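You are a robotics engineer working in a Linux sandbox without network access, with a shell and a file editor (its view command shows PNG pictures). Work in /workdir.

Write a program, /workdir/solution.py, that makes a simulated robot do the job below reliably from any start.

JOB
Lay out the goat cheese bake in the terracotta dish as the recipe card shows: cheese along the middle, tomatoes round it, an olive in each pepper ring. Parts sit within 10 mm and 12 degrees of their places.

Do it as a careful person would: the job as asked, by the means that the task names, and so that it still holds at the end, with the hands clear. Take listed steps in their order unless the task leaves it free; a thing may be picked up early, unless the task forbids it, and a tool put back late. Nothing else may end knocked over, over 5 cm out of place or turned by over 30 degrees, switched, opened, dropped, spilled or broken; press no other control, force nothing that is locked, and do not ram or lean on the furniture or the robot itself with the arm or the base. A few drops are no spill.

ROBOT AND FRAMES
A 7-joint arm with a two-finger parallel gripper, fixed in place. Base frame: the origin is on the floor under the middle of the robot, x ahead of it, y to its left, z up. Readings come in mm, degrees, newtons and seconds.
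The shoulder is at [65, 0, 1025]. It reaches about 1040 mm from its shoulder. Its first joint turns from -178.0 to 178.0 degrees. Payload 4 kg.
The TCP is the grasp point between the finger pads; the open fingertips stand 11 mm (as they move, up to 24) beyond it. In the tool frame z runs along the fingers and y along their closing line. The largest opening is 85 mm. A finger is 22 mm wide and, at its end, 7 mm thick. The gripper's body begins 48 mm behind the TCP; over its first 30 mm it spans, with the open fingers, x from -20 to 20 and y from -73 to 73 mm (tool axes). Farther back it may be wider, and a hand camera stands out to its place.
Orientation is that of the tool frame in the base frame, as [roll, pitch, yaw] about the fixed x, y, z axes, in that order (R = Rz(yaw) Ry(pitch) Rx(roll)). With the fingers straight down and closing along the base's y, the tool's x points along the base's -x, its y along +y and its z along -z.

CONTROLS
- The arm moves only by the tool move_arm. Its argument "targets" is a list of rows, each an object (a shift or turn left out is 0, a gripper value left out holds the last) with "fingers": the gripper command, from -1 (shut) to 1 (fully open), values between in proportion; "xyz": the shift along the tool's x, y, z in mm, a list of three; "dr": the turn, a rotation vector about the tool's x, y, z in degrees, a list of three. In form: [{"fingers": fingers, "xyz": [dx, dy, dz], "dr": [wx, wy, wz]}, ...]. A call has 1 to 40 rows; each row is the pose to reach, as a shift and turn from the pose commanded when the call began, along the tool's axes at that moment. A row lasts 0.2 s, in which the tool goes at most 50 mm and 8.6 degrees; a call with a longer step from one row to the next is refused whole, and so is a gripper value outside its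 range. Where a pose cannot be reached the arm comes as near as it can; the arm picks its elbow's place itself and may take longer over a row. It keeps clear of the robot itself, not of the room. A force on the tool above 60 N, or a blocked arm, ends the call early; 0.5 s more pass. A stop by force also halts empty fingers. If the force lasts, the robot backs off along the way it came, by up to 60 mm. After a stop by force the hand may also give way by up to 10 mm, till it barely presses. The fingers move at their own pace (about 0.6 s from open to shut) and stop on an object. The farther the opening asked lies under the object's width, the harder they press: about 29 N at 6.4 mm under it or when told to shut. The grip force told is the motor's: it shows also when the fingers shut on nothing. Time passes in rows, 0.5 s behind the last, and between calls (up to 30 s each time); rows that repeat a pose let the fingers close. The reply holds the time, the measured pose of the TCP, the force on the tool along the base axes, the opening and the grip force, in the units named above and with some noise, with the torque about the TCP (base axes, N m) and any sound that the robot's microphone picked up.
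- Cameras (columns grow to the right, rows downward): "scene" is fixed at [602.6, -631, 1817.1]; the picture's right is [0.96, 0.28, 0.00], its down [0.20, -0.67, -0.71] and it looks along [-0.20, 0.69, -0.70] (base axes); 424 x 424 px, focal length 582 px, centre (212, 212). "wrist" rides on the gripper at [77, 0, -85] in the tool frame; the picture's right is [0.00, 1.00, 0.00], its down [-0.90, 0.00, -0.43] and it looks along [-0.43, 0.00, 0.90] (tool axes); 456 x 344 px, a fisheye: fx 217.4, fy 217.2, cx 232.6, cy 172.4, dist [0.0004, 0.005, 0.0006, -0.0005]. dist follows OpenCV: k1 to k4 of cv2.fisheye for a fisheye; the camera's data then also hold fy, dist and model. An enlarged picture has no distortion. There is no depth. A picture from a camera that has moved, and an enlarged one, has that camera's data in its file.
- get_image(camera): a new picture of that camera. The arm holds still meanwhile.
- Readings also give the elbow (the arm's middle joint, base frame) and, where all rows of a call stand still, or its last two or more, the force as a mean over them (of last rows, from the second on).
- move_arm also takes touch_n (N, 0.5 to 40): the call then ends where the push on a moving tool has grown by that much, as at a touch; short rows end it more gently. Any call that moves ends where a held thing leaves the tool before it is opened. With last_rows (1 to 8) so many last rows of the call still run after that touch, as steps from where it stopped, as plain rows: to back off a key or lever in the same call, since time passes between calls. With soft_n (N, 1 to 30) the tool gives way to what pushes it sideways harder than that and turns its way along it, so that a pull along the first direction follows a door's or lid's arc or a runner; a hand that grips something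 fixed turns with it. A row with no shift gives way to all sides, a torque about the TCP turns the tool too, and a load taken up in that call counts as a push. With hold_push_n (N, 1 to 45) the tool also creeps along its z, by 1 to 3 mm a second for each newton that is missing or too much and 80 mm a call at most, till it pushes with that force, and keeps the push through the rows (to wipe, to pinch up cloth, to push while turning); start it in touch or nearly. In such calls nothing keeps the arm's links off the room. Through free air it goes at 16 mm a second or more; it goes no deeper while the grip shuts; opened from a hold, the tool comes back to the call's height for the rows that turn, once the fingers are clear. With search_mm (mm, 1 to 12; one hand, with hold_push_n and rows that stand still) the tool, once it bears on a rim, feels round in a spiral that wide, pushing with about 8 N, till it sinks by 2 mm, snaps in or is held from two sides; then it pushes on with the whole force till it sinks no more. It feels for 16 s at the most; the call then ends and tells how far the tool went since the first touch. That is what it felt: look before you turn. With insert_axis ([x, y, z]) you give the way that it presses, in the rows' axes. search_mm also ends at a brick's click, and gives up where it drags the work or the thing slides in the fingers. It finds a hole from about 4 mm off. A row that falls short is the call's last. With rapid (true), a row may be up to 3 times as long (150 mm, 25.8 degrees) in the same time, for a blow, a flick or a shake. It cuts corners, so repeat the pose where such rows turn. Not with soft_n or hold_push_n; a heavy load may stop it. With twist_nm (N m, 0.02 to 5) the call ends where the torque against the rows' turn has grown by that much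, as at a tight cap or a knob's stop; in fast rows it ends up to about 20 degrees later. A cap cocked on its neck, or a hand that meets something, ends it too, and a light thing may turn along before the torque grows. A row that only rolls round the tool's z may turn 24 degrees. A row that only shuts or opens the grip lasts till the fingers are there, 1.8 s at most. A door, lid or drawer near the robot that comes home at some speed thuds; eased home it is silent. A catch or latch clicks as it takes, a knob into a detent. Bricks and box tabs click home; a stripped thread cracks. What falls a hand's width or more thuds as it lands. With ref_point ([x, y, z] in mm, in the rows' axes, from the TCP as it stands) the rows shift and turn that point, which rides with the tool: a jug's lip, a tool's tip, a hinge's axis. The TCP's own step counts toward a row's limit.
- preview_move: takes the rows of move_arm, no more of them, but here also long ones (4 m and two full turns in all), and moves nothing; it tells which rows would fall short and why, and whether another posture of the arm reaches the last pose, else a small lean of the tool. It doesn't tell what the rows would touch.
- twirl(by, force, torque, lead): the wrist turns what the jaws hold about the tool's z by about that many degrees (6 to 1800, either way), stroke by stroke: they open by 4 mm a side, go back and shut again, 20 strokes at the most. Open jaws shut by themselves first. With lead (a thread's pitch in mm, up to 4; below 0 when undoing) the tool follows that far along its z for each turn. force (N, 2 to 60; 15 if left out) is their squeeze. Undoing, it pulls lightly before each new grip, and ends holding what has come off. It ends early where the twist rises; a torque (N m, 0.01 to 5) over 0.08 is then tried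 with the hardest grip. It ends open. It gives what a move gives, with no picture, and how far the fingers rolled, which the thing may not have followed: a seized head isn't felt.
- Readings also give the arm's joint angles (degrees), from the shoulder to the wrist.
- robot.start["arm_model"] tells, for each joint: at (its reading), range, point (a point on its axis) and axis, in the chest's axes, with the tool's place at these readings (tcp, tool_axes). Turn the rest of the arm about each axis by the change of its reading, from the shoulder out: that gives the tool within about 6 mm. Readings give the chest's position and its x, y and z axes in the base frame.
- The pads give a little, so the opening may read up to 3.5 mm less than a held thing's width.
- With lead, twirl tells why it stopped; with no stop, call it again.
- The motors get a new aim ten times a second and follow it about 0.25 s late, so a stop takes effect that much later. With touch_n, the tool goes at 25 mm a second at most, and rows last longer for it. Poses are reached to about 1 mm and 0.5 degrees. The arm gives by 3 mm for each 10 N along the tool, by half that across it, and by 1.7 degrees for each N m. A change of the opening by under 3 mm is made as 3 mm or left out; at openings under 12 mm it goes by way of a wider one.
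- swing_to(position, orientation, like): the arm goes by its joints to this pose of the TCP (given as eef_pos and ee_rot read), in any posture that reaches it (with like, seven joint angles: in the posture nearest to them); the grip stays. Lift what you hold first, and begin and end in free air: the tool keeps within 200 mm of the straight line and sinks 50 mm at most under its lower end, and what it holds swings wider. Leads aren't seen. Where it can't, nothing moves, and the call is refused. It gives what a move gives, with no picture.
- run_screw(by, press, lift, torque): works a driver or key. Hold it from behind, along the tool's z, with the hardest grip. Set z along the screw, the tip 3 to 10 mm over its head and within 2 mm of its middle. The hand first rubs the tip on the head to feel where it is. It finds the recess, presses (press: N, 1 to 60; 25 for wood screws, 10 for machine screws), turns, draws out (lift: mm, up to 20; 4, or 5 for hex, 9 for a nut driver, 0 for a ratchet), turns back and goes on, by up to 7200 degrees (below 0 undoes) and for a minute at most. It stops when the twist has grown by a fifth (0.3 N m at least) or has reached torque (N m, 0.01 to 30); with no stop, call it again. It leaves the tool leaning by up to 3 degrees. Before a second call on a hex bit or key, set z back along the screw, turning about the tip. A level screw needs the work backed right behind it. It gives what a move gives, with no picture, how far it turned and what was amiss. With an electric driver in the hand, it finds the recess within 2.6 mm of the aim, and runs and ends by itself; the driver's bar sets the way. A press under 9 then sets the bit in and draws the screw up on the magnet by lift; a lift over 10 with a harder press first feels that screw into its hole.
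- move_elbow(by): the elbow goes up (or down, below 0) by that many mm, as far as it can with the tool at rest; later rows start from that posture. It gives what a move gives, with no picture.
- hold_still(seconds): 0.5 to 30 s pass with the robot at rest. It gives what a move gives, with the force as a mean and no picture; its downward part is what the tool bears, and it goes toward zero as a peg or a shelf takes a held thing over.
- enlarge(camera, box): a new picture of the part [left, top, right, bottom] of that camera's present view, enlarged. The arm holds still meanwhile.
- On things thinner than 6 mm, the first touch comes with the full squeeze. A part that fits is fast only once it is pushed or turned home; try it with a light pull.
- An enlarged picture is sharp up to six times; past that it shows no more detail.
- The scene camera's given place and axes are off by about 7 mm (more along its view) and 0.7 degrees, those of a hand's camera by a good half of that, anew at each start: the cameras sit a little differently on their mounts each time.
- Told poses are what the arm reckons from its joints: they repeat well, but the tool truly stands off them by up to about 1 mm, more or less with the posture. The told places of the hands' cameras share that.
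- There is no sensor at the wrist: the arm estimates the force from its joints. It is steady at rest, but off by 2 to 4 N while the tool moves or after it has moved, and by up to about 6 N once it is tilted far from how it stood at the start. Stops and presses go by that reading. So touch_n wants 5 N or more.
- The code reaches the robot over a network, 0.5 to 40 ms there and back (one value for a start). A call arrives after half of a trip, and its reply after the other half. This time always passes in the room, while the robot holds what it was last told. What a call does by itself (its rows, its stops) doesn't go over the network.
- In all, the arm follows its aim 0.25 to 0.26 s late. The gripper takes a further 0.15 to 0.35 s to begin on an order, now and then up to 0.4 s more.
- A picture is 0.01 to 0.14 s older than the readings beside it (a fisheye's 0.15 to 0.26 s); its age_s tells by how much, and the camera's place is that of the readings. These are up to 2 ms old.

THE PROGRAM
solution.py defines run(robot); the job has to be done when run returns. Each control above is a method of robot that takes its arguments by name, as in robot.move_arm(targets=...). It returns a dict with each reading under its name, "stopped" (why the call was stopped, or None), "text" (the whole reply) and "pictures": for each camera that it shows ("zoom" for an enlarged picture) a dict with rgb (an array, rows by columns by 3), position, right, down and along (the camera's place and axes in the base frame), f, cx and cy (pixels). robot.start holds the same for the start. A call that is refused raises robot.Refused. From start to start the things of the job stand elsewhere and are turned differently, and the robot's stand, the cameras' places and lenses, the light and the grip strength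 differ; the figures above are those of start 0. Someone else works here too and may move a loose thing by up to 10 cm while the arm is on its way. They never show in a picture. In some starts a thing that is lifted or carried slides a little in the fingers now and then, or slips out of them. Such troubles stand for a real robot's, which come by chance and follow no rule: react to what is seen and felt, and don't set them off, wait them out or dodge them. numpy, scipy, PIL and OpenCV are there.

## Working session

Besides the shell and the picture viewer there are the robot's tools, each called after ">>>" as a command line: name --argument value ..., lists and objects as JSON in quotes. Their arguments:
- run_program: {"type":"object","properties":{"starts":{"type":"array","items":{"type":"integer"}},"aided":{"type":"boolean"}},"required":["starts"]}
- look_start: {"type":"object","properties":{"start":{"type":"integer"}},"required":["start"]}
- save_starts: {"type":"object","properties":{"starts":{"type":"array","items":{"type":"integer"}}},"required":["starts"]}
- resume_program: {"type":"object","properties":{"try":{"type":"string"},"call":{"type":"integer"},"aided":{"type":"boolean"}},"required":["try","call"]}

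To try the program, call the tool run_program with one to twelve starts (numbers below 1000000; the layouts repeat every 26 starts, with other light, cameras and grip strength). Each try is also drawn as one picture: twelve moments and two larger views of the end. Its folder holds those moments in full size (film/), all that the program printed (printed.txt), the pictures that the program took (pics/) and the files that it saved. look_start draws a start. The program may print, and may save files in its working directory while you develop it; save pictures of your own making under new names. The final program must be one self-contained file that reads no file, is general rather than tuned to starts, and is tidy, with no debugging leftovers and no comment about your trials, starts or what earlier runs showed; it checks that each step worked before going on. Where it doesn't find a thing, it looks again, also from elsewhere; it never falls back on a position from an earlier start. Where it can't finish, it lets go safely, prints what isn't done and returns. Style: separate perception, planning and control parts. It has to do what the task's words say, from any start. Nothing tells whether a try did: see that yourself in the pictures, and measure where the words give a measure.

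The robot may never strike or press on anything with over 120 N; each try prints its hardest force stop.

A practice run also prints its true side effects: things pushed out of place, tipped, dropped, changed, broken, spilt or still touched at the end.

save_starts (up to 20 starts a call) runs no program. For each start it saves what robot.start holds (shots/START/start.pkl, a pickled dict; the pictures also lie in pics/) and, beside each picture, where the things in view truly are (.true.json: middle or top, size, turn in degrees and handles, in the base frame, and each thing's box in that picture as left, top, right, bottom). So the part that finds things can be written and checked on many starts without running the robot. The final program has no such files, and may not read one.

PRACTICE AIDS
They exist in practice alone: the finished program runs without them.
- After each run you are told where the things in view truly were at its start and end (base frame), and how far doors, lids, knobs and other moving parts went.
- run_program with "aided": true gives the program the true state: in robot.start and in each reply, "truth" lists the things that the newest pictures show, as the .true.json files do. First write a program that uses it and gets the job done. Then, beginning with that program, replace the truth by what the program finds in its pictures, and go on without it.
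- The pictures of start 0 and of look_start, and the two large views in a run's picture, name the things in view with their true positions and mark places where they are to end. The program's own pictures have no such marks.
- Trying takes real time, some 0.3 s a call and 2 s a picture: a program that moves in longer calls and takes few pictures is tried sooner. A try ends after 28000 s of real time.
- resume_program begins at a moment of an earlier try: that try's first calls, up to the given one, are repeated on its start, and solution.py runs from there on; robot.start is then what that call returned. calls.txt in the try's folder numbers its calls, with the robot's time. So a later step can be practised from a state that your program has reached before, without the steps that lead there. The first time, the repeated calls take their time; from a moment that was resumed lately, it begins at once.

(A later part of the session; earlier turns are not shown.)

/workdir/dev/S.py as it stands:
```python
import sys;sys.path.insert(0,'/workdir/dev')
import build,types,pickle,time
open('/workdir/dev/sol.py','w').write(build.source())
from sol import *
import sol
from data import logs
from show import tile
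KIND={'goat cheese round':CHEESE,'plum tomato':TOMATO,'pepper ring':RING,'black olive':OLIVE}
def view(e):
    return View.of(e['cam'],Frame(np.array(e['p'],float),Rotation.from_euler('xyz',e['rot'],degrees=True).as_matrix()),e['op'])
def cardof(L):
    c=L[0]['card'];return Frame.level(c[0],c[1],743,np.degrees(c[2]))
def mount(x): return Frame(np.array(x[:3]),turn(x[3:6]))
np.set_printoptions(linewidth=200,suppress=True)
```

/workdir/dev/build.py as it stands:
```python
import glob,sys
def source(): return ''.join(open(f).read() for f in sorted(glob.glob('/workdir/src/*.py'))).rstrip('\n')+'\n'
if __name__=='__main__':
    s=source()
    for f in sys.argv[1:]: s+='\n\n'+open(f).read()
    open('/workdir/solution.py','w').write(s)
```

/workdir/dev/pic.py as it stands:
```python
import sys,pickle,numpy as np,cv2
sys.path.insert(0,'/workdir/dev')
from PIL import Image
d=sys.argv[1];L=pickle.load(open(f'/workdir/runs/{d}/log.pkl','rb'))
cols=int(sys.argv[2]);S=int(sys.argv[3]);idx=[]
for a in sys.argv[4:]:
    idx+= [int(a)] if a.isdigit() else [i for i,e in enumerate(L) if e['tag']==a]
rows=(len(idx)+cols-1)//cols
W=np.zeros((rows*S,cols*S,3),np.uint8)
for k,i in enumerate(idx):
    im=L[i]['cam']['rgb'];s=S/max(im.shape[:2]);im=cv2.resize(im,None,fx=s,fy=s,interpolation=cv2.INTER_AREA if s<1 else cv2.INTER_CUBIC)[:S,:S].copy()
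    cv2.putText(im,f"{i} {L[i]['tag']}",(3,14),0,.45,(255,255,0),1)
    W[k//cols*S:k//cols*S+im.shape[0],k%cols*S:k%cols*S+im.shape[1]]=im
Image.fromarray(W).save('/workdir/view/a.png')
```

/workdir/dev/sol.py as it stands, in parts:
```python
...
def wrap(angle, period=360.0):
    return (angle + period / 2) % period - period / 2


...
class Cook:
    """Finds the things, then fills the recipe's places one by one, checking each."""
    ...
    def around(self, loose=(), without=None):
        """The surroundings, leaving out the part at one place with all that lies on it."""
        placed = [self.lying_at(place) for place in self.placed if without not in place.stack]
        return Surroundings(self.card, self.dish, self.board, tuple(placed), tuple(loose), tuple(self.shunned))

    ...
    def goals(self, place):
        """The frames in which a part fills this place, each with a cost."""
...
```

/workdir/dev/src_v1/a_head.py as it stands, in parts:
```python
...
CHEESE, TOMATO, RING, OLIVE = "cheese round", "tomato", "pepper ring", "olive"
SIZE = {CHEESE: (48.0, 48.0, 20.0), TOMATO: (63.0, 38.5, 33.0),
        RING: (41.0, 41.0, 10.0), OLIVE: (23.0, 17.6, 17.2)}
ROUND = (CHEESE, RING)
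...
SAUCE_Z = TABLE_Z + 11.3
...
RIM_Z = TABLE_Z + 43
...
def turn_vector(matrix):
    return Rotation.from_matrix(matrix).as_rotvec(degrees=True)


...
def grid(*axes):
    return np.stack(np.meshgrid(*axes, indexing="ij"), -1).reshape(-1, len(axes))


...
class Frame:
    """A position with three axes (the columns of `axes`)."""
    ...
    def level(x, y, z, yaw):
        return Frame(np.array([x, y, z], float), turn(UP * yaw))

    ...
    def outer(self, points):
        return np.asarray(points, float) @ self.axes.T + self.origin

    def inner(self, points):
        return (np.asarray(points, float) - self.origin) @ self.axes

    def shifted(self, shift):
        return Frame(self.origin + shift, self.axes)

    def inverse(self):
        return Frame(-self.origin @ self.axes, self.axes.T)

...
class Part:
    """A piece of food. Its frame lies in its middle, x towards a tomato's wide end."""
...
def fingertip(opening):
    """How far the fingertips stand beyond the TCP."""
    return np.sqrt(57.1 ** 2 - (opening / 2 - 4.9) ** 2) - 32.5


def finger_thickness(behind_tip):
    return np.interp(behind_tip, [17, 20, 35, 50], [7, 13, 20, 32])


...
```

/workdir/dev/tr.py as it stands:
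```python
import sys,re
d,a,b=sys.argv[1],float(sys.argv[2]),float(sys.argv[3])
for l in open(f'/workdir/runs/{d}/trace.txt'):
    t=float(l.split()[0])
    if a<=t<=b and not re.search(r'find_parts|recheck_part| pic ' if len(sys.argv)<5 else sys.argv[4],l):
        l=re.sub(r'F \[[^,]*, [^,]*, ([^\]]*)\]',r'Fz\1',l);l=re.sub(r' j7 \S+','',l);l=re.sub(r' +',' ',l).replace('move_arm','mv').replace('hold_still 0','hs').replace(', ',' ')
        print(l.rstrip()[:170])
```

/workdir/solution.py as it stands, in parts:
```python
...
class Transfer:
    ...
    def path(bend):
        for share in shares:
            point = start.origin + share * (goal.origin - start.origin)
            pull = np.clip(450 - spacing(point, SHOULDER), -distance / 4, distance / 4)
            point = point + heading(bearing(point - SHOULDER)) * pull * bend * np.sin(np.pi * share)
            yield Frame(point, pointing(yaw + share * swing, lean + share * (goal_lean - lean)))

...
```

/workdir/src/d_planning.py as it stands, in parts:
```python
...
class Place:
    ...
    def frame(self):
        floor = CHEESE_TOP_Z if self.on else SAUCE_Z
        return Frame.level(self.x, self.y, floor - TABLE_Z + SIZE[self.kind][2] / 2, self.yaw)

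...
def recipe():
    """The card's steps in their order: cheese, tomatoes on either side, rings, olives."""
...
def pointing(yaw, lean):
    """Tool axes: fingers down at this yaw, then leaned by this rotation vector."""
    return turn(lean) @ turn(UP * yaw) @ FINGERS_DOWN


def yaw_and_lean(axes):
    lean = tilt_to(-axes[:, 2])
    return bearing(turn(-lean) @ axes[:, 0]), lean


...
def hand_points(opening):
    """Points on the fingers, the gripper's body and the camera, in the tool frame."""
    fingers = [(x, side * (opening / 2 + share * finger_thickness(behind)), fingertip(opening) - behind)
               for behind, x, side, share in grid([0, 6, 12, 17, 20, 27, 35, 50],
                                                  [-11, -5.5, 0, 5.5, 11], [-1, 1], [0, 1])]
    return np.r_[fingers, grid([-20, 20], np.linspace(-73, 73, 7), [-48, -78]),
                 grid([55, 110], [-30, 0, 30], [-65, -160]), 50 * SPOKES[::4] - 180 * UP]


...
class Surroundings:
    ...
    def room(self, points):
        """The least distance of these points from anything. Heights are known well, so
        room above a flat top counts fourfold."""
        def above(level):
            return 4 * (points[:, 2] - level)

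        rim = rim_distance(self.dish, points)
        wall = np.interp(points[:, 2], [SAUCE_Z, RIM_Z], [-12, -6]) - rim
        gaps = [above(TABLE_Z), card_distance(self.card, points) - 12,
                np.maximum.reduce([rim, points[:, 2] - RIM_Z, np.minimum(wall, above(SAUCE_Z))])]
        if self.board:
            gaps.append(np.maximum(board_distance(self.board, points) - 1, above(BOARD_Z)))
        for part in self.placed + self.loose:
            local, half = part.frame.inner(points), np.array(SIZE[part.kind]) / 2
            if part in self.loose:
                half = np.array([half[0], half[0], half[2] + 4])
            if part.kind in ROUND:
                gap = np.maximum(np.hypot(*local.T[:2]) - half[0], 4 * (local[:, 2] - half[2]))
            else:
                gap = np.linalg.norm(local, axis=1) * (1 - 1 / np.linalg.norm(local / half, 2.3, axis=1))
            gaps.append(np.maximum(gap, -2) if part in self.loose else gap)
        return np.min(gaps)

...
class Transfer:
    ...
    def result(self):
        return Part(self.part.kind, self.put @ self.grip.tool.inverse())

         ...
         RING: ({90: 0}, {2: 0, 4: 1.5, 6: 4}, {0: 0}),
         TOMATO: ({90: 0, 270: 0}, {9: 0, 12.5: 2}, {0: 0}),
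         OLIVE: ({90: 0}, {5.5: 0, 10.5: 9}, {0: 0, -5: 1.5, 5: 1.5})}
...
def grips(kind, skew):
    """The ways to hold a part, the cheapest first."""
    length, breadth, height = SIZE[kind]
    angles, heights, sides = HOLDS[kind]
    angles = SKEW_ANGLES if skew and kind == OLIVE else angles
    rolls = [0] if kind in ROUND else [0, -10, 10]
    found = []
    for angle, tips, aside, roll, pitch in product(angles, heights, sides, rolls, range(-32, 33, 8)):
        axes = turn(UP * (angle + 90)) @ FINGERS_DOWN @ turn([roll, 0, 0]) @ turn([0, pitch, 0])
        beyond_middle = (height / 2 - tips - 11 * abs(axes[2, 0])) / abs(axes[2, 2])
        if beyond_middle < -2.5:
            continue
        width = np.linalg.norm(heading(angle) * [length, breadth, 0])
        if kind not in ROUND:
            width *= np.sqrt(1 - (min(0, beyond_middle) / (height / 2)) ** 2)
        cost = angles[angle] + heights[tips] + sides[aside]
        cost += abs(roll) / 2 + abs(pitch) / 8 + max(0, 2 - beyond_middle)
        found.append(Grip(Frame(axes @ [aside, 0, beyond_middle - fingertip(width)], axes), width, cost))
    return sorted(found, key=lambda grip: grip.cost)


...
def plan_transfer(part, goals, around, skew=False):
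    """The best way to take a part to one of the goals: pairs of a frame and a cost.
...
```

```bash
cd /workdir && python3 - <<'E'
import sys;sys.path.insert(0,'dev');import build;open('/tmp/cur.py','w').write(build.source())
E
diff <(sed '/development logging/,$d' runs/025_start20/solution.py) /tmp/cur.py | head -120; python3 dev/tr.py 025_start20 735 1000 'zzz' | grep -vE "find_parts| mv | hs |pic" | cut -c1-150 | head -90
```

```text
466c466,467
<            RING: [(19.4, 5.0, 1, -9, 9), (15.1, 5.0, -1, -9, 9)]}
---
>            RING: [(19.4, 5.0, 1, -9, 9), (15.1, 5.0, -1, -9, 9),
>                   (20.3, -4.5, 1, 0.2, 9), (15.1, -5.0, -1, -9, -0.25)]}
641,642c642
<     kind = guess.kind
<     shifts = grid(np.arange(-14, 15, 2), np.arange(-14, 15, 2), rises)
---
>     kind, steps = guess.kind, np.arange(-14, 15, 2)
645,647c645,647
<     def fits(turns, turn_doubt):
<         return [refine_part(views, kind, frame, shift_doubt, turn_doubt)
<                 for frame in likely_frames(views, kind, guess.centre, turns, shifts, 4)]
---
>     def fits(turns, turn_doubt, rises):
>         frames = likely_frames(views, kind, guess.centre, turns, grid(steps, steps, rises), 4)
>         return [refine_part(views, kind, frame, shift_doubt, turn_doubt) for frame in frames]
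650c650,651
<         found = fits([turn(UP * yaw) for yaw in range(0, SYMMETRY[kind], 15)], [0.01, 0.01, 10])
---
>         turns = [turn(UP * yaw) for yaw in range(0, SYMMETRY[kind], 15)]
>         found = fits(turns, [0.01, 0.01, 10], rises)
652c653
<         found = fits([np.eye(3)], [0.01] * 3)
---
>         found = [fits([np.eye(3)], [0.01] * 3, rises[k:k + 3])[0] for k in range(0, len(rises), 3)]
654,655c655,657
<             found += fits([turn(tilt * heading(side)) for tilt, step in ((12, 45), (22, 30), (33, 24))
<                            for side in range(0, 360, step)], [10, 10, 0.01])
---
>             turns = [turn(tilt * heading(side)) for tilt, step in ((12, 45), (22, 30), (33, 24))
>                      for side in range(0, 360, step)]
>             found += fits(turns, [10, 10, 0.01], rises)
1550,1551d1551
< 
< 
 737.0 #539 move_elbow 0 [413.3 547.5 834.4] Fz-1.4 op 16.8/13.4 g 5.9 HELD [ 5. -1.2 23.4] yaw 179 tilt 1
 737.0 measure_dish [447.8 508.1] -49.0 | err [0.8 1.1] -0.0 sup 0.88
 747.2 measure_dish [448.1 507.7] -49.1 | err [1.1 0.7] -0.1 sup 0.70
 749.0 recheck_part cheese [410.5 551.4 771.8] yaw 3 tilt 28 sc 0.70 | err [ 0.5 0.4 10.8] dyaw 0 truetilt 0
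 749.0 recheck_part cheese [448. 507.8 761.8] yaw -0 tilt 0 sc 0.59 | err [1. 0.8 0.8] dyaw 0 truetilt 0
 749.0 recheck_part cheese [487.3 467.1 761.7] yaw -0 tilt 0 sc 0.59 | err [1.3 0.1 0.7] dyaw 0 truetilt 0
 749.0 recheck_part tomato [437.7 597.6 767.6] yaw -34 tilt 0 sc 0.53 | err [ 0.7 0.6 -0.4] dyaw -1 truetilt 0
 749.0 recheck_part tomato [539. 487.9 767.1] yaw -67 tilt 0 sc 0.82 | err [ 1. 0.9 -0.9] dyaw -0 truetilt 0
 749.0 recheck_part tomato [492.5 548.9 766.9] yaw -51 tilt 0 sc 0.74 | err [ 0.5 0.9 -1.1] dyaw -1 truetilt 0
 749.0 recheck_part tomato [360.7 529.4 768. ] yaw -61 tilt 0 sc 0.60 | err [ 1.7 -0.6 0. ] dyaw 4 truetilt 0
 749.0 recheck_part tomato [457.6 416.4 767.4] yaw -32 tilt 0 sc 0.60 | err [ 1.6 0.4 -0.6] dyaw 1 truetilt 0
 749.0 recheck_part tomato [400.4 469.2 767.5] yaw -45 tilt 0 sc 0.73 | err [ 1.4 0.2 -0.5] dyaw 1 truetilt 0
 749.0 recheck_part pepper [408.1 553.3 776.4] yaw -0 tilt 0 sc 0.65 | err [1.1 0.3 0.4] dyaw 0 truetilt 0
 749.0 recheck_part pepper [447.5 507.9 776.5] yaw 0 tilt 0 sc 0.67 | err [ 1.5 -0.1 0.5] dyaw 0 truetilt 0
 749.0 recheck_part olive [408.2 552.4 791. ] yaw -48 tilt 0 sc 0.19 | err [ 1.2 -0.6 11. ] dyaw 6 truetilt 0
 749.0 RESULT olive at (-60 0) in the dish [11. 0.]
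 749.0 ==== FILL olive at (-60 0) in the dish
 753.6 measure_part olive [408.1 552.8 781. ] yaw 126 tilt 0 sc 0.76 | err [ 1.1 -0.2 1. ] dyaw 0 truetilt 0
 753.6 RESULT olive at (-60 0) in the dish [0.8 4.6]
 753.6 ==== FILL olive at (0 0) in the dish
 759.3 measure_part olive [665.9 76.5 748. ] yaw 31 tilt 0 sc 0.79 | err [-0.1 0.5 0. ] dyaw -0 truetilt 125
 768.0 #561 move_elbow 0 [666.0 76.9 828.0] Fz-1.7 op 38.3/38.7 g 0.0
 769.2 recheck_part olive [665.7 76.5 748.4] yaw 25 tilt 0 sc 0.74 | err [-0.3 0.5 0.4] dyaw -6 truetilt 125
 787.7 RESULT olive at (0 0) in the dish None
 787.7 ==== FILL olive at (0 0) in the dish
 793.1 measure_part olive [695.7 196.1 761. ] yaw 44 tilt 0 sc 0.73 | err [-0.3 0.1 1. ] dyaw -1 truetilt 125
 796.6 recheck_part olive [696. 195.8 760.6] yaw 45 tilt 0 sc 0.85 | err [ 0. -0.2 0.6] dyaw -0 truetilt 125
 811.1 #589 move_elbow 0 [448.5 509.0 833.7] Fz-2.3 op 16.5/13.4 g 4.0 HELD [ 1.1 0.2 21.7] yaw -180 tilt 125
 811.1 measure_dish [447.7 508. ] -49.1 | err [0.7 1. ] -0.1 sup 0.65
 822.6 measure_dish [448. 508.1] -49.1 | err [1. 1.1] -0.1 sup 0.69
 824.4 recheck_part cheese [410.7 551.6 771.5] yaw 3 tilt 28 sc 0.72 | err [ 0.7 0.6 10.5] dyaw 0 truetilt 0
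 824.4 recheck_part cheese [448.1 507.9 761.9] yaw -0 tilt 0 sc 0.59 | err [1.1 0.9 0.9] dyaw 0 truetilt 0
 824.4 recheck_part cheese [487.4 467.1 761.5] yaw -0 tilt 0 sc 0.58 | err [1.4 0.1 0.5] dyaw 0 truetilt 0
 824.4 recheck_part tomato [437.6 597.8 767.3] yaw -34 tilt 0 sc 0.53 | err [ 0.6 0.8 -0.7] dyaw -1 truetilt 0
 824.4 recheck_part tomato [539.1 487.9 767.2] yaw -67 tilt 0 sc 0.73 | err [ 1.1 0.9 -0.8] dyaw -0 truetilt 0
 824.4 recheck_part tomato [492.4 549. 766.7] yaw -51 tilt 0 sc 0.76 | err [ 0.4 1. -1.3] dyaw -1 truetilt 0
 824.4 recheck_part tomato [360.7 529.5 768.1] yaw -61 tilt 0 sc 0.59 | err [ 1.7 -0.5 0.1] dyaw 4 truetilt 0
 824.4 recheck_part tomato [457.3 416.3 767.1] yaw -32 tilt 0 sc 0.66 | err [ 1.3 0.3 -0.9] dyaw 1 truetilt 0
 824.4 recheck_part tomato [400.5 469.5 767.6] yaw -45 tilt 0 sc 0.71 | err [ 1.5 0.5 -0.4] dyaw 1 truetilt 0
 824.4 recheck_part pepper [408.2 553.5 776.2] yaw -0 tilt 0 sc 0.65 | err [1.2 0.5 0.2] dyaw 0 truetilt 0
 824.4 recheck_part pepper [447.4 507.9 776.2] yaw 0 tilt 0 sc 0.61 | err [ 1.4 -0.1 0.2] dyaw 0 truetilt 0
 824.4 recheck_part olive [407.6 553.3 780.3] yaw 121 tilt 0 sc 0.69 | err [0.6 0.3 0.3] dyaw -5 truetilt 0
 824.4 recheck_part olive [447.2 509.3 785.4] yaw -53 tilt 0 sc 0.52 | err [ 1.2 -0.7 6.4] dyaw -7 truetilt 125
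 824.4 RESULT olive at (0 0) in the dish [5.7 0. ]
 824.4 ==== FILL olive at (0 0) in the dish
 828.9 measure_part olive [446.9 509.4 779.8] yaw 135 tilt 0 sc 0.62 | err [ 0.9 -0.6 0.8] dyaw 1 truetilt 125
 828.9 RESULT olive at (0 0) in the dish [1.9 3.9]
 830.3 cpu 98.002853035
```

```bash
cd /workdir && python3 dev/tr.py 025_start1 205 300 | cut -c1-160 | head -90; python3 dev/tr.py 025_start2 210 300 | grep -vE " hs | move_elbow" | cut -c1-160 | head -70
```

```text
 205.6 #137 mv 5 [-3.8 714.5 785.3] Fz2.0 op 36.0/33.1 g 6.7 HELD [ 1.6 0.4 16.7] yaw 1 tilt 2
 207.1 #138 mv 5 [-3.6 715.0 835.9] Fz0.0 op 36.0/33.1 g 6.7 HELD [ 1. 0.4 17.2] yaw 1 tilt 2
 211.7 #139 mv 15 [267.6 604.3 837.1] Fz0.8 op 32.1/33.1 g 0.1
 212.9 #140 move_elbow 0 [267.5 604.5 837.4] Fz1.3 op 33.3/33.1 g 0.1
 214.4 #141 mv 3 [267.5 604.5 837.4] Fz1.3 op 39.3/38.8 g 0.2
 215.4 #142 hs [267.5 604.5 837.5] Fz1.4 op 39.3/38.8 g 0.1
 217.0 #143 mv 5 [262.2 601.5 877.3] Fz1.0 op 39.3/38.8 g 0.1
 217.0 TROUBLE the tomato slipped out
 219.5 #144 mv 10 [235.4 451.2 947.6] Fz0.6 op 85.2/85.0 g 0.0
 219.5 measure_dish [257.9 514.9] 47.2 | err [-1.1 -0.1] -0.8 sup 0.73
 221.3 #147 mv 6 [328.1 416.0 947.8] Fz0.5 op 85.2/85.0 g 0.2
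 221.3 ==== FILL tomato at (74 51) in the dish
 223.8 #149 mv 7 [242.7 523.9 917.3] Fz1.3 op 85.2/85.0 g 0.0
 225.6 #152 mv 6 [339.5 491.1 917.8] Fz0.9 op 85.2/85.0 g 0.1
 225.6 measure_part tomato [268.4 592.5 765. ] yaw 35 tilt 0 sc 0.59 | err [-1.6 -1.5 -3. ] dyaw -2 truetilt 1
 225.6 plan_transfer w 38.5 open 54.5 cost 9.9/38.6 pick tilt 19 tw -44 put tilt 19 tw -48 room 2.4 0.4 nb 0 NUDGE
 225.6 plan_detour 3 w 38.5 open 54.5 cost 9.9/38.6 pick tilt 19 tw -44 put tilt 19 tw -3 room 2.4 48.5 nb 0
 230.9 #154 mv 12 [242.5 590.5 839.7] Fz0.3 op 54.3/54.5 g 0.0
 232.1 #155 mv 3 [244.0 591.2 841.0] Fz0.6 op 54.3/54.5 g 0.0
 235.5 #157 mv 14 T [261.6 591.7 788.2] Fz1.3 op 54.3/54.5 g 0.0
 237.0 #158 mv 3 [261.4 592.2 789.7] Fz3.9 op 33.9/33.1 g 1.1 HELD [ 1.5 0.9 24.6] yaw 1 tilt 1
 238.0 #159 hs [261.4 592.1 789.6] Fz3.8 op 33.9/33.1 g 0.9
 239.5 #160 mv 3 [261.8 591.3 788.4] Fz1.3 op 39.9/39.4 g 0.2
 240.5 #161 hs [261.8 591.4 788.4] Fz1.4 op 39.9/39.4 g 0.1
 242.1 #162 mv 5 [249.0 591.2 825.8] Fz-0.5 op 39.9/39.4 g 0.0
 242.1 TROUBLE the fingers did not get hold of the tomato
 243.2 #163 mv 3 [248.9 590.5 853.3] Fz0.0 op 39.9/39.4 g 0.1
 245.9 #164 mv 11 [234.4 450.8 947.3] Fz1.1 op 85.2/85.0 g 0.1
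 245.9 measure_dish [256.9 513.8] 47.3 | err [-2.1 -1.2] -0.7 sup 0.73
 247.7 #167 mv 6 [328.5 415.9 947.3] Fz0.7 op 85.2/85.0 g 0.1
 247.7 ==== FILL tomato at (74 51) in the dish
 250.2 #169 mv 7 [243.2 522.4 917.6] Fz0.6 op 85.2/85.0 g 0.1
 252.1 #172 mv 6 [339.6 489.2 917.2] Fz1.7 op 85.2/85.0 g 0.1
 252.1 measure_part tomato [269.7 592. 767.2] yaw 41 tilt 0 sc 0.57 | err [-1.3 -1. -0.8] dyaw 3 truetilt 1
 252.1 plan_transfer w 38.2 open 54.2 cost 15.1/44.8 pick tilt 33 tw -42 put tilt 33 tw -53 room 0.2 -0.1 nb 0 NUDGE
 252.1 plan_detour 3 w 38.2 open 54.2 cost 15.1/42.9 pick tilt 33 tw -42 put tilt 33 tw -1 room 0.2 48.1 nb 0
 257.6 #174 mv 13 [229.0 572.6 835.1] Fz-0.6 op 54.0/54.2 g 0.1
 259.5 #175 move_elbow 0 [229.3 572.4 835.1] Fz-0.1 op 54.0/54.2 g 0.2
 260.6 #176 mv 3 [229.6 573.1 834.9] Fz1.3 op 54.0/54.2 g 0.1
 264.0 #178 mv 14 T [257.8 586.7 788.5] Fz-0.3 op 54.0/54.2 g 0.0
 265.6 #179 mv 3 [257.6 586.4 788.2] Fz1.4 op 33.3/32.8 g 0.5
 266.6 #180 hs [257.6 586.5 788.3] Fz1.4 op 33.3/32.8 g 0.1
 267.9 #181 mv 3 [257.5 586.5 788.3] Fz1.7 op 39.3/38.8 g 0.1
 268.9 #182 hs [257.5 586.5 788.3] Fz1.4 op 39.3/38.8 g 0.0
 270.4 #183 mv 5 [237.7 576.6 821.7] Fz1.4 op 39.3/38.8 g 0.0
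 270.4 TROUBLE the fingers did not get hold of the tomato
 271.7 #184 mv 4 [237.8 576.6 853.4] Fz1.1 op 39.3/38.8 g 0.0
 274.7 #185 mv 12 [233.9 451.5 947.5] Fz2.1 op 85.2/85.0 g 0.1
 274.7 measure_dish [257.4 514.4] 47.2 | err [-1.6 -0.6] -0.8 sup 0.75
 276.5 #188 mv 6 [328.1 415.4 947.0] Fz0.9 op 85.2/85.0 g 0.0
 276.5 measure_part cheese [304.4 563.2 761.3] yaw -0 tilt 0 sc 0.46 | err [-0.6 -0.8 0.3] dyaw 0 truetilt 0
 276.5 ==== FILL tomato at (74 51) in the dish
 279.1 #190 mv 7 [249.1 528.3 918.0] Fz1.4 op 85.2/85.0 g 0.0
 280.9 #193 mv 6 [344.6 494.8 917.4] Fz0.7 op 85.2/85.0 g 0.0
 280.9 measure_part tomato [275.9 594.1 768.4] yaw 47 tilt 0 sc 0.61 | err [ 1.9 -1.9 0.4] dyaw -5 truetilt 1
 280.9 plan_transfer NONE
 280.9 plan_detour 3 NONE
 280.9 TROUBLE no room or reach to move the tomato
 286.4 #195 mv 6 [234.9 451.1 948.8] Fz1.5 op 85.2/85.0 g 0.0
 286.4 measure_dish [257.5 514.4] 47.2 | err [-1.5 -0.6] -0.8 sup 0.76
 288.2 #198 mv 6 [327.3 415.8 947.2] Fz2.3 op 85.2/85.0 g 0.0
 288.2 ==== FILL tomato at (74 51) in the dish
 290.5 #200 mv 7 [247.7 525.8 917.6] Fz-0.1 op 85.2/85.0 g 0.0
 292.3 #203 mv 6 [342.2 493.4 917.8] Fz1.0 op 85.2/85.0 g 0.1
 292.3 measure_part tomato [275.9 594. 768.9] yaw 46 tilt 0 sc 0.59 | err [ 1.9 -2. 0.9] dyaw -6 truetilt 1
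 292.3 plan_transfer NONE
 292.3 plan_detour 3 NONE
 292.3 TROUBLE no room or reach to move the tomato
 296.8 #205 mv 6 [234.9 450.7 948.4] Fz1.1 op 85.2/85.0 g 0.0
 296.8 measure_dish [257.1 514.1] 47.3 | err [-1.9 -0.9] -0.7 sup 0.77
 298.6 #208 mv 6 [328.1 415.6 947.2] Fz1.7 op 85.2/85.0 g 0.0
 298.6 ==== FILL tomato at (74 51) in the dish
 210.5 #137 mv 4 [39.3 739.6 786.4] Fz-1.6 op 35.7/33.1 g 5.1 HELD [-0.5 0.5 19.3] yaw -175 tilt 0
 212.1 #138 mv 5 [38.9 738.2 836.3] Fz-1.2 op 35.7/33.1 g 4.7 HELD [-0.2 1.1 19.1] yaw -175 tilt 0
 216.2 #139 mv 20 [384.5 523.9 836.2] Fz-1.2 op 33.3/33.1 g 0.0 stopped in row 18: the held thing left the tool; the command
 217.5 #140 mv 3 [384.4 524.0 836.1] Fz-1.2 op 39.3/38.8 g 0.0
 220.0 #142 mv 5 [378.2 532.2 874.8] Fz-1.0 op 39.3/38.8 g 0.1
 220.0 TROUBLE stopped on the way: stopped in row 18: the held thing left the tool; the commanded pose is now the measured one
 224.1 #143 mv 18 [316.9 441.3 947.8] Fz-0.8 op 85.2/85.0 g 0.0
 224.1 measure_dish [351.2 501. ] -44.1 | err [-0.8 1. ] -0.1 sup 0.94
 225.9 #146 mv 6 [403.7 392.3 947.6] Fz-0.1 op 85.2/85.0 g 0.0
 225.9 measure_part cheese [351.2 493.6 761. ] yaw -0 tilt 0 sc 0.64 | err [-0.8 0.6 0. ] dyaw 0 truetilt 0
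 225.9 measure_part tomato [333.4 593.6 767.1] yaw -24 tilt 0 sc 0.48 | err [-0.6 -0.4 -0.9] dyaw 1 truetilt 0
 225.9 ==== FILL tomato at (74 51) in the dish
 228.6 #148 mv 6 [328.6 470.3 917.5] Fz0.2 op 85.2/85.0 g 0.0
 230.3 #151 mv 6 [416.8 420.1 918.1] Fz-0.8 op 85.2/85.0 g 0.1
 230.3 measure_part tomato [370.1 536.7 768. ] yaw 22 tilt 0 sc 0.61 | err [ 1.1 -2.3 -3. ] dyaw -1 truetilt 64
 230.3 plan_transfer w 38.5 open 54.5 cost 0.0/23.8 pick tilt 0 tw -38 put tilt 0 tw -113 room -1.0 1.8 nb 0
 230.3 plan_detour 4 w 38.5 open 54.5 cost 0.0/29.8 pick tilt 0 tw -38 put tilt 0 tw 2 room -1.0 54.2 nb 0
 237.3 #153 mv 9 [370.2 536.9 838.1] Fz-0.1 op 54.3/54.5 g 0.0
 238.4 #154 mv 3 [370.2 536.9 838.3] Fz-0.3 op 54.3/54.5 g 0.1
 241.6 #156 mv 14 T [370.4 536.9 790.5] Fz0.5 op 54.3/54.5 g 0.1 stopped in row 13: the force on the tool changed by as much
 243.5 #157 mv 3 [370.4 536.9 790.5] Fz0.6 op 60.3/59.8 g 0.0
 246.0 #159 mv 5 [370.8 537.0 831.3] Fz0.0 op 60.3/59.8 g 0.0
 246.0 TROUBLE the fingers did not get hold of the tomato
 247.1 #160 mv 3 [370.7 536.7 853.1] Fz-0.8 op 60.3/59.8 g 0.1
 249.6 #161 mv 10 [316.6 441.9 947.5] Fz0.6 op 85.2/85.0 g 0.1
 249.6 measure_dish [351.2 501.4] -44.2 | err [-0.8 1.4] -0.2 sup 0.92
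 251.3 #164 mv 6 [403.4 391.5 947.0] Fz0.6 op 85.2/85.0 g 0.0
 251.3 ==== FILL tomato at (74 51) in the dish
 253.6 #166 mv 6 [328.7 470.9 917.1] Fz0.0 op 85.2/85.0 g 0.0
 255.4 #169 mv 6 [416.8 420.1 918.4] Fz1.0 op 85.2/85.0 g 0.2
 255.4 measure_part tomato [369.7 537.2 761.4] yaw 16 tilt 0 sc 0.48 | err [ 0.7 -0.8 -9.6] dyaw -5 truetilt 60
 255.4 plan_transfer w 38.5 open 54.5 cost 8.0/32.5 pick tilt 13 tw -46 put tilt 13 tw -108 room 3.2 0.3 nb 0
 255.4 plan_detour 4 w 38.5 open 54.5 cost 8.0/34.4 pick tilt 13 tw -46 put tilt 13 tw 6 room 3.2 32.6 nb 0
 263.0 #171 mv 13 [376.7 553.0 841.8] Fz1.3 op 54.3/54.5 g 0.1
 264.1 #172 mv 3 [376.1 552.6 840.9] Fz1.0 op 54.3/54.5 g 0.1
 267.2 #174 mv 13 T [371.3 540.9 787.7] Fz1.2 op 54.3/54.5 g 0.1
 268.7 #175 mv 3 [371.3 541.0 788.1] Fz1.2 op 35.7/33.1 g 4.6 HELD [-1.3 -2. 17.4] yaw 6 tilt 58
 271.2 #177 mv 5 [371.6 541.5 795.9] Fz-1.1 op 35.7/33.1 g 5.2 HELD [-1.8 -1.5 17.3] yaw 6 tilt 58
 272.7 #178 mv 5 [371.5 541.0 838.8] Fz0.0 op 35.7/33.1 g 5.1 HELD [-1.8 -1. 17.3] yaw 6 tilt 58
 277.0 #179 mv 19 [444.4 485.1 839.0] Fz0.1 op 35.7/33.1 g 5.4 HELD [-1.8 -1.5 17.4] yaw 6 tilt 58
 277.0 measure_dish [352.6 501. ] -44.4 | err [0.6 1. ] -0.4 sup 0.86
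 280.6 #181 mv 15 T [443.3 485.3 788.2] Fz2.3 op 35.7/33.1 g 4.5 HELD [-1.5 -1.5 17.6] yaw 6 tilt 58
 281.9 #182 mv 3 [443.3 485.3 788.3] Fz2.3 op 42.0/41.2 g 0.6
 284.4 #184 mv 5 [452.6 482.9 826.9] Fz0.7 op 42.0/41.2 g 0.1
 285.5 #185 mv 3 [452.4 483.5 853.2] Fz0.7 op 42.0/41.2 g 0.0
 290.0 #186 mv 20 [335.4 448.1 934.8] Fz-0.3 op 85.2/85.0 g 0.1
 291.7 #187 mv 6 [316.1 442.6 948.0] Fz0.0 op 85.2/85.0 g 0.0
 291.7 measure_dish [351.2 500.9] -44.2 | err [-0.8 0.9] -0.2 sup 0.94
 293.5 #190 mv 6 [404.2 391.6 946.8] Fz0.1 op 85.2/85.0 g 0.2
 293.5 measure_part tomato [435.3 487.2 767.4] yaw -55 tilt 0 sc 0.56 | err [-1.7 -1.8 -2.6] dyaw 1 truetilt 53
 293.5 RESULT tomato at (74 51) in the dish [4.6 5.9]
 293.5 ==== FILL tomato at (0 61) in the dish
 298.3 #192 mv 17 [110.8 714.5 911.5] Fz1.0 op 85.2/85.0 g 0.0
```

```bash
cd /workdir && python3 - <<'E'
p='src/a_head.py';s=open(p).read()
s=s.replace("np.interp(behind_tip, [17, 20, 35, 50], [7, 13, 20, 32])","np.interp(behind_tip, [5, 7, 9, 14, 20, 35, 50], [7, 10.5, 12, 13.3, 14, 20, 32])")
open(p,'w').write(s)
p='src/d_planning.py';s=open(p).read()
s=s.replace("grid([0, 6, 12, 17, 20, 27, 35, 50],","grid([0, 2.5, 5, 7, 9, 14, 20, 27, 35, 50],")
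s=s.replace("[SAUCE_Z, RIM_Z], [-12, -6])","[SAUCE_Z, RIM_Z], [-10, -5])")
s=s.replace("TOMATO: ({90: 0, 270: 0}, {9: 0, 12.5: 2}, {0: 0}),","TOMATO: ({90: 0, 270: 0}, {6.5: 0.5, 9: 0, 12.5: 2}, {0: 0}),")
s=s.replace("rolls = [0] if kind in ROUND else [0, -10, 10]","rolls = [0] if kind in ROUND else [0, -10, 10, -20, 20]")
s=s.replace("if beyond_middle < -2.5:","if beyond_middle < (3.5 if kind == TOMATO else -2.5):")
open(p,'w').write(s)
E
cat > dev/t_put.py <<'E'
from S import *
dish=Frame.level(450,250,740,-50);card=Frame.level(5000,5000,0,45)
c=Cook.__new__(Cook);c.card=card;c.dish=dish;c.board=None;c.shunned=[];c.vacated=[];c.loose={}
R=recipe()
for dy in (0,3):
  for pl in R[3:6]+R[9:10]+R[12:13]:
    c.placed={q:Part(q.kind,q.frame.shifted(np.array([0,dy,0])*(q.kind==CHEESE))) for q in R[:R.index(pl)]}
    ar=c.around();p=Part(pl.kind,Frame.level(400,-100,744+SIZE[pl.kind][2]/2,-20));t0=time.time()
    q=plan_transfer(p,c.goals(pl),ar);g=q.grip
    rel=dish.inverse()@q.result.frame
    depth=fingertip(g.width)-g.tool.inner([0,0,0])[2]
    print(dy,pl,'cost %.1f/%.1f tilt %.0f depth %.1f'%(g.cost,q.cost,q.put.tilt,depth),'lean',turn_vector((dish@pl.frame).axes.T@q.put.axes@pointing(yaw_and_lean(q.put.axes)[0],np.zeros(3)).T@(dish@pl.frame).axes).round(),'off',(rel.origin-pl.frame.origin).round(1),'room',[round(ar.room(q.put.outer(hand_points(g.width+k))),1) for k in(-2,0,4,8)],'%.1fs'%(time.time()-t0))
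E
python3 dev/t_put.py
```

```text
0 tomato at (-74, 51) in the dish cost 2.0/14.1 tilt 0 depth 4.0 lean [ 0.  0. -0.] off [-0.4  1.4  0. ] room [np.float64(1.6), np.float64(0.6), np.float64(0.2), np.float64(0.1)] 0.2s
0 tomato at (74, 51) in the dish cost 2.0/14.3 tilt 0 depth 4.0 lean [0. 0. 0.] off [0.4 1.4 0. ] room [np.float64(1.6), np.float64(0.6), np.float64(0.2), np.float64(0.1)] 0.2s
0 tomato at (0, 61) in the dish cost 0.0/1.5 tilt 0 depth 7.5 lean [ 0.  0. -0.] off [-0.   1.5  0. ] room [np.float64(7.9), np.float64(6.9), np.float64(4.9), np.float64(3.2)] 0.0s
0 pepper ring at (-60, 0) in the dish cost 0.0/0.0 tilt 0 depth 3.0 lean [ 0.  0. -0.] off [-0.  0.  0.] room [np.float64(6.9), np.float64(8.0), np.float64(10.4), np.float64(13.2)] 0.0s
0 olive at (-60, 0) in the dish cost 0.0/4.0 tilt 0 depth 3.1 lean [ 0.  0. -0.] off [-0.   0.   5.7] room [np.float64(4.6), np.float64(4.8), np.float64(5.5), np.float64(6.5)] 0.1s
3 tomato at (-74, 51) in the dish cost 2.0/18.7 tilt 0 depth 4.0 lean [ 0.  0. -0.] off [-0.9  2.9  0. ] room [np.float64(0.3), np.float64(-0.7), np.float64(0.2), np.float64(-1.2)] 0.2s
3 tomato at (74, 51) in the dish cost 2.0/18.9 tilt 0 depth 4.0 lean [0. 0. 0.] off [0.9 2.9 0. ] room [np.float64(0.3), np.float64(-0.7), np.float64(0.2), np.float64(-1.2)] 0.3s
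3 tomato at (0, 61) in the dish cost 0.0/3.3 tilt 0 depth 7.5 lean [ 0.  0. -0.] off [0. 3. 0.] room [np.float64(6.4), np.float64(5.4), np.float64(3.8), np.float64(1.7)] 0.0s
3 pepper ring at (-60, 0) in the dish cost 0.0/0.0 tilt 0 depth 3.0 lean [ 0.  0. -0.] off [-0.  0.  0.] room [np.float64(6.9), np.float64(8.0), np.float64(10.4), np.float64(13.2)] 0.0s
3 olive at (-60, 0) in the dish cost 0.0/4.0 tilt 0 depth 3.1 lean [ 0.  0. -0.] off [-0.   0.   5.7] room [np.float64(4.6), np.float64(4.8), np.float64(5.5), np.float64(6.5)] 0.1s
```

```bash
cd /workdir && python3 - <<'E'
p='src/d_planning.py';s=open(p).read()
s=s.replace("{6.5: 0.5, 9: 0, 12.5: 2}","{7: 0.5, 9: 0, 11: 3, 12.5: 8}")
open(p,'w').write(s)
E
python3 dev/t_put.py | sed 's/np.float64//g' | grep tomato; cat > dev/t_ol4.py <<'E'
from S import *
C=[c for c in pickle.load(open('/tmp/cases_oli.pkl','rb')) if c['tag']=='inspect' and c['run'].startswith('025')]
for ring in (0,1):
    D=[c for c in C if (c['t']['centre'][2]>775)==ring]
    print(ring,len(D),[(c['run'][9:],round(wrap(Frame(*c['r']).yaw-c['t']['yaw'],180)),round(c['sc'],2),round(c['t']['tilt'])) for c in D])
E
python3 dev/t_ol4.py | sed 's/np.float64//g'; python3 dev/t_ol.py 'runs/025_*'
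```

```text
0 tomato at (-74, 51) in the dish cost 3.0/15.9 tilt 0 depth 5.5 lean [ 0.  0. -0.] off [-0.9  2.9  0. ] room [(1.6), (0.6), (0.1), (-1.8)] 0.3s
0 tomato at (74, 51) in the dish cost 3.0/16.1 tilt 0 depth 5.5 lean [0. 0. 0.] off [0.9 2.9 0. ] room [(1.6), (0.6), (0.1), (-1.8)] 0.4s
0 tomato at (0, 61) in the dish cost 0.0/1.5 tilt 0 depth 7.5 lean [ 0.  0. -0.] off [-0.   1.5  0. ] room [(7.9), (6.9), (4.9), (3.2)] 0.0s
3 tomato at (-74, 51) in the dish cost 8.0/24.7 tilt 0 depth 4.0 lean [ 0.  0. -0.] off [-0.9  2.9  0. ] room [(0.3), (-0.7), (0.2), (-1.2)] 0.4s
3 tomato at (74, 51) in the dish cost 8.0/24.9 tilt 0 depth 4.0 lean [0. 0. 0.] off [0.9 2.9 0. ] room [(0.3), (-0.7), (0.2), (-1.2)] 0.4s
3 tomato at (0, 61) in the dish cost 0.0/3.3 tilt 0 depth 7.5 lean [ 0.  0. -0.] off [0. 3. 0.] room [(6.4), (5.4), (3.8), (1.7)] 0.0s
0 27 [('0', -1, (0.88), 0), ('0', 6, (0.77), 19), ('0', 0, (0.86), 0), ('0', 2, (0.82), 125), ('1', 1, (0.82), 0), ('1', 1, (0.84), 0), ('1', -2, (0.73), 0), ('1', 0, (0.87), 0), ('15', 0, (0.87), 0), ('15', 2, (0.78), 0), ('15', 8, (0.62), 75), ('15', -3, (0.72), 75), ('18', 1, (0.83), 0), ('18', 0, (0.86), 0), ('18', 0, (0.86), 0), ('2', 2, (0.59), 104), ('2', 1, (0.82), 0), ('2', 0, (0.71), 0), ('20', 1, (0.85), 0), ('20', 0, (0.79), 125), ('20', -1, (0.73), 125), ('3', 1, (0.76), 0), ('3', 0, (0.81), 0), ('3', 1, (0.86), 0), ('7', 1, (0.88), 0), ('7', 0, (0.81), 53), ('7', 1, (0.9), 53)]
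1 25 [('0', 1, (0.84), 0), ('0', 2, (0.78), 0), ('0', -1, (0.71), 82), ('0', 3, (0.75), 105), ('1', 1, (0.68), 0), ('1', 2, (0.79), 0), ('1', 4, (0.66), 0), ('15', -1, (0.8), 0), ('15', 0, (0.82), 0), ('15', -2, (0.82), 75), ('18', 0, (0.78), 0), ('18', -1, (0.81), 0), ('18', 1, (0.83), 0), ('2', -4, (0.82), 105), ('2', 0, (0.84), 105), ('2', -1, (0.85), 0), ('2', -2, (0.82), 0), ('20', 0, (0.76), 0), ('20', 1, (0.62), 125), ('3', 0, (0.91), 0), ('3', 0, (0.88), 0), ('3', -1, (0.86), 0), ('3', 1, (0.84), 0), ('7', -1, (0.82), 0), ('7', 4, (0.66), 70)]
52
```

View /workdir/view/a.png

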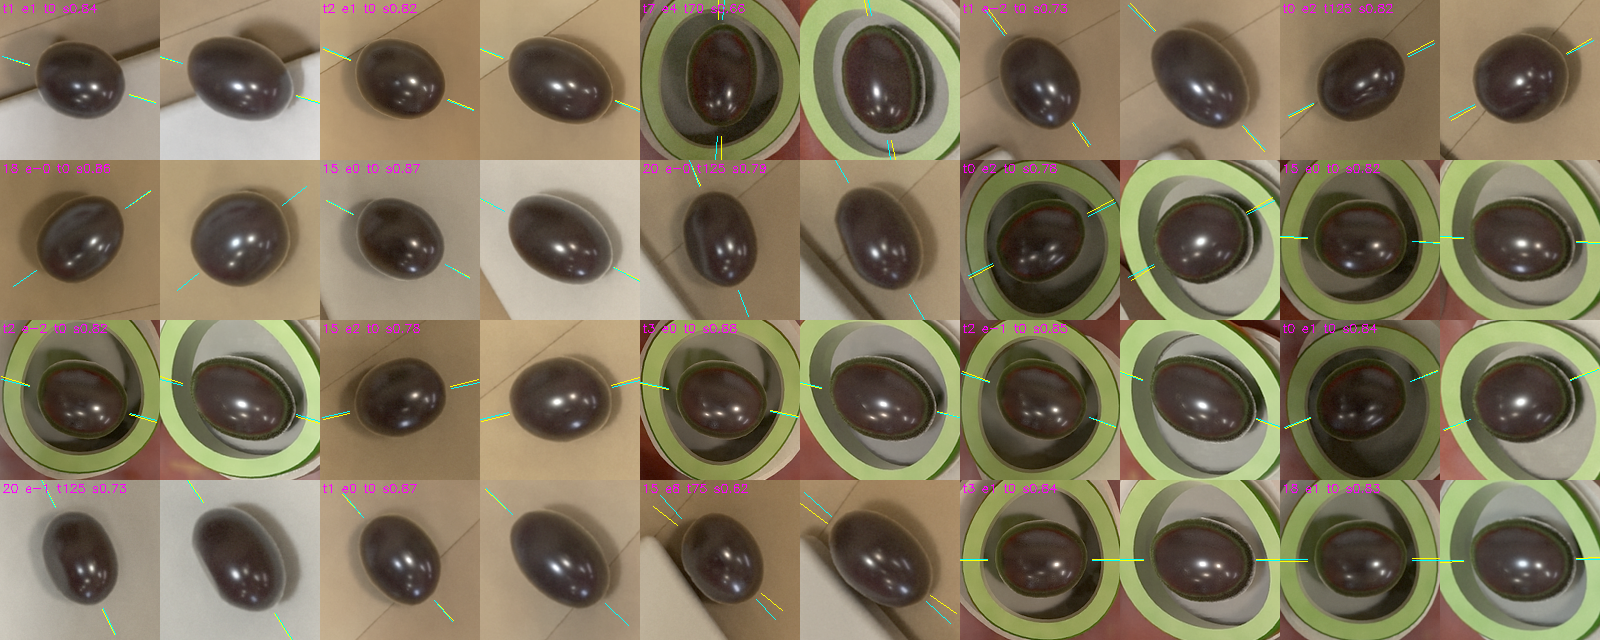

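```bash
cd /workdir && grep -E " pic .*(inspect|pick)" runs/025_start2/trace.txt | awk '$1>226 && $1<270' | head -20; python3 - <<'E'
import pickle
L=pickle.load(open('/workdir/runs/025_start2/log.pkl','rb'))
for i,e in enumerate(L):
    T=[t for t in e['truth'] or [] if 'tomato' in t['name'] and t['tilt']>20]
    if T and e['tag'] in('inspect','pick'): print(i,e['tag'],{k:v for k,v in T[0].items() if k not in('name','box')});
    if i>80: break
E
```

```text
 228.6   #149 pic 49 inspect
 228.6   #150 pic 50 inspect
 230.3   #152 pic 51 inspect
 238.4   #155 pic 52 pick
 253.6   #167 pic 56 inspect
 253.6   #168 pic 57 inspect
 255.4   #170 pic 58 inspect
 264.1   #173 pic 59 pick
49 inspect {'centre': [369.0, 539.0, 771.0], 'size': [63.0, 39.0, 33.0], 'yaw': 23.0, 'tilt': 64, 'foot_top_z': [746.0, 796.0]}
50 inspect {'centre': [369.0, 539.0, 771.0], 'size': [63.0, 39.0, 33.0], 'yaw': 23.0, 'tilt': 64, 'foot_top_z': [746.0, 796.0]}
51 inspect {'centre': [369.0, 539.0, 771.0], 'size': [63.0, 39.0, 33.0], 'yaw': 23.0, 'tilt': 64, 'foot_top_z': [746.0, 796.0]}
52 pick {'centre': [369.0, 539.0, 771.0], 'size': [63.0, 39.0, 33.0], 'yaw': 23.0, 'tilt': 64, 'foot_top_z': [746.0, 796.0]}
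56 inspect {'centre': [369.0, 538.0, 771.0], 'size': [63.0, 39.0, 33.0], 'yaw': 21.0, 'tilt': 60, 'foot_top_z': [744.0, 798.0]}
57 inspect {'centre': [369.0, 538.0, 771.0], 'size': [63.0, 39.0, 33.0], 'yaw': 21.0, 'tilt': 60, 'foot_top_z': [744.0, 798.0]}
58 inspect {'centre': [369.0, 538.0, 771.0], 'size': [63.0, 39.0, 33.0], 'yaw': 21.0, 'tilt': 60, 'foot_top_z': [744.0, 798.0]}
59 pick {'centre': [369.0, 538.0, 771.0], 'size': [63.0, 39.0, 33.0], 'yaw': 21.0, 'tilt': 60, 'foot_top_z': [744.0, 798.0]}
64 inspect {'centre': [437.0, 489.0, 770.0], 'size': [63.0, 39.0, 33.0], 'yaw': -56.0, 'tilt': 53, 'foot_top_z': [739.0, 801.0]}
65 inspect {'centre': [437.0, 489.0, 770.0], 'size': [63.0, 39.0, 33.0], 'yaw': -56.0, 'tilt': 53, 'foot_top_z': [739.0, 801.0]}
66 inspect {'centre': [437.0, 489.0, 770.0], 'size': [63.0, 39.0, 33.0], 'yaw': -56.0, 'tilt': 53, 'foot_top_z': [739.0, 801.0]}
67 pick {'centre': [437.0, 489.0, 770.0], 'size': [63.0, 39.0, 33.0], 'yaw': -56.0, 'tilt': 53, 'foot_top_z': [739.0, 801.0]}
72 inspect {'centre': [437.0, 489.0, 770.0], 'size': [63.0, 39.0, 33.0], 'yaw': -56.0, 'tilt': 53, 'foot_top_z': [739.0, 801.0]}
73 inspect {'centre': [437.0, 489.0, 770.0], 'size': [63.0, 39.0, 33.0], 'yaw': -56.0, 'tilt': 53, 'foot_top_z': [739.0, 801.0]}
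74 inspect {'centre': [437.0, 489.0, 770.0], 'size': [63.0, 39.0, 33.0], 'yaw': -56.0, 'tilt': 53, 'foot_top_z': [739.0, 801.0]}
75 pick {'centre': [437.0, 489.0, 770.0], 'size': [63.0, 39.0, 33.0], 'yaw': -56.0, 'tilt': 53, 'foot_top_z': [739.0, 801.0]}
80 inspect {'centre': [437.0, 489.0, 770.0], 'size': [63.0, 39.0, 33.0], 'yaw': -56.0, 'tilt': 53, 'foot_top_z': [739.0, 801.0]}
81 inspect {'centre': [437.0, 489.0, 770.0], 'size': [63.0, 39.0, 33.0], 'yaw': -56.0, 'tilt': 53, 'foot_top_z': [739.0, 801.0]}
```

```bash
cd /workdir && python3 dev/pic.py 025_start2 4 380 50 51 52 57 58 59 65 66
```

```text
(no output)
```

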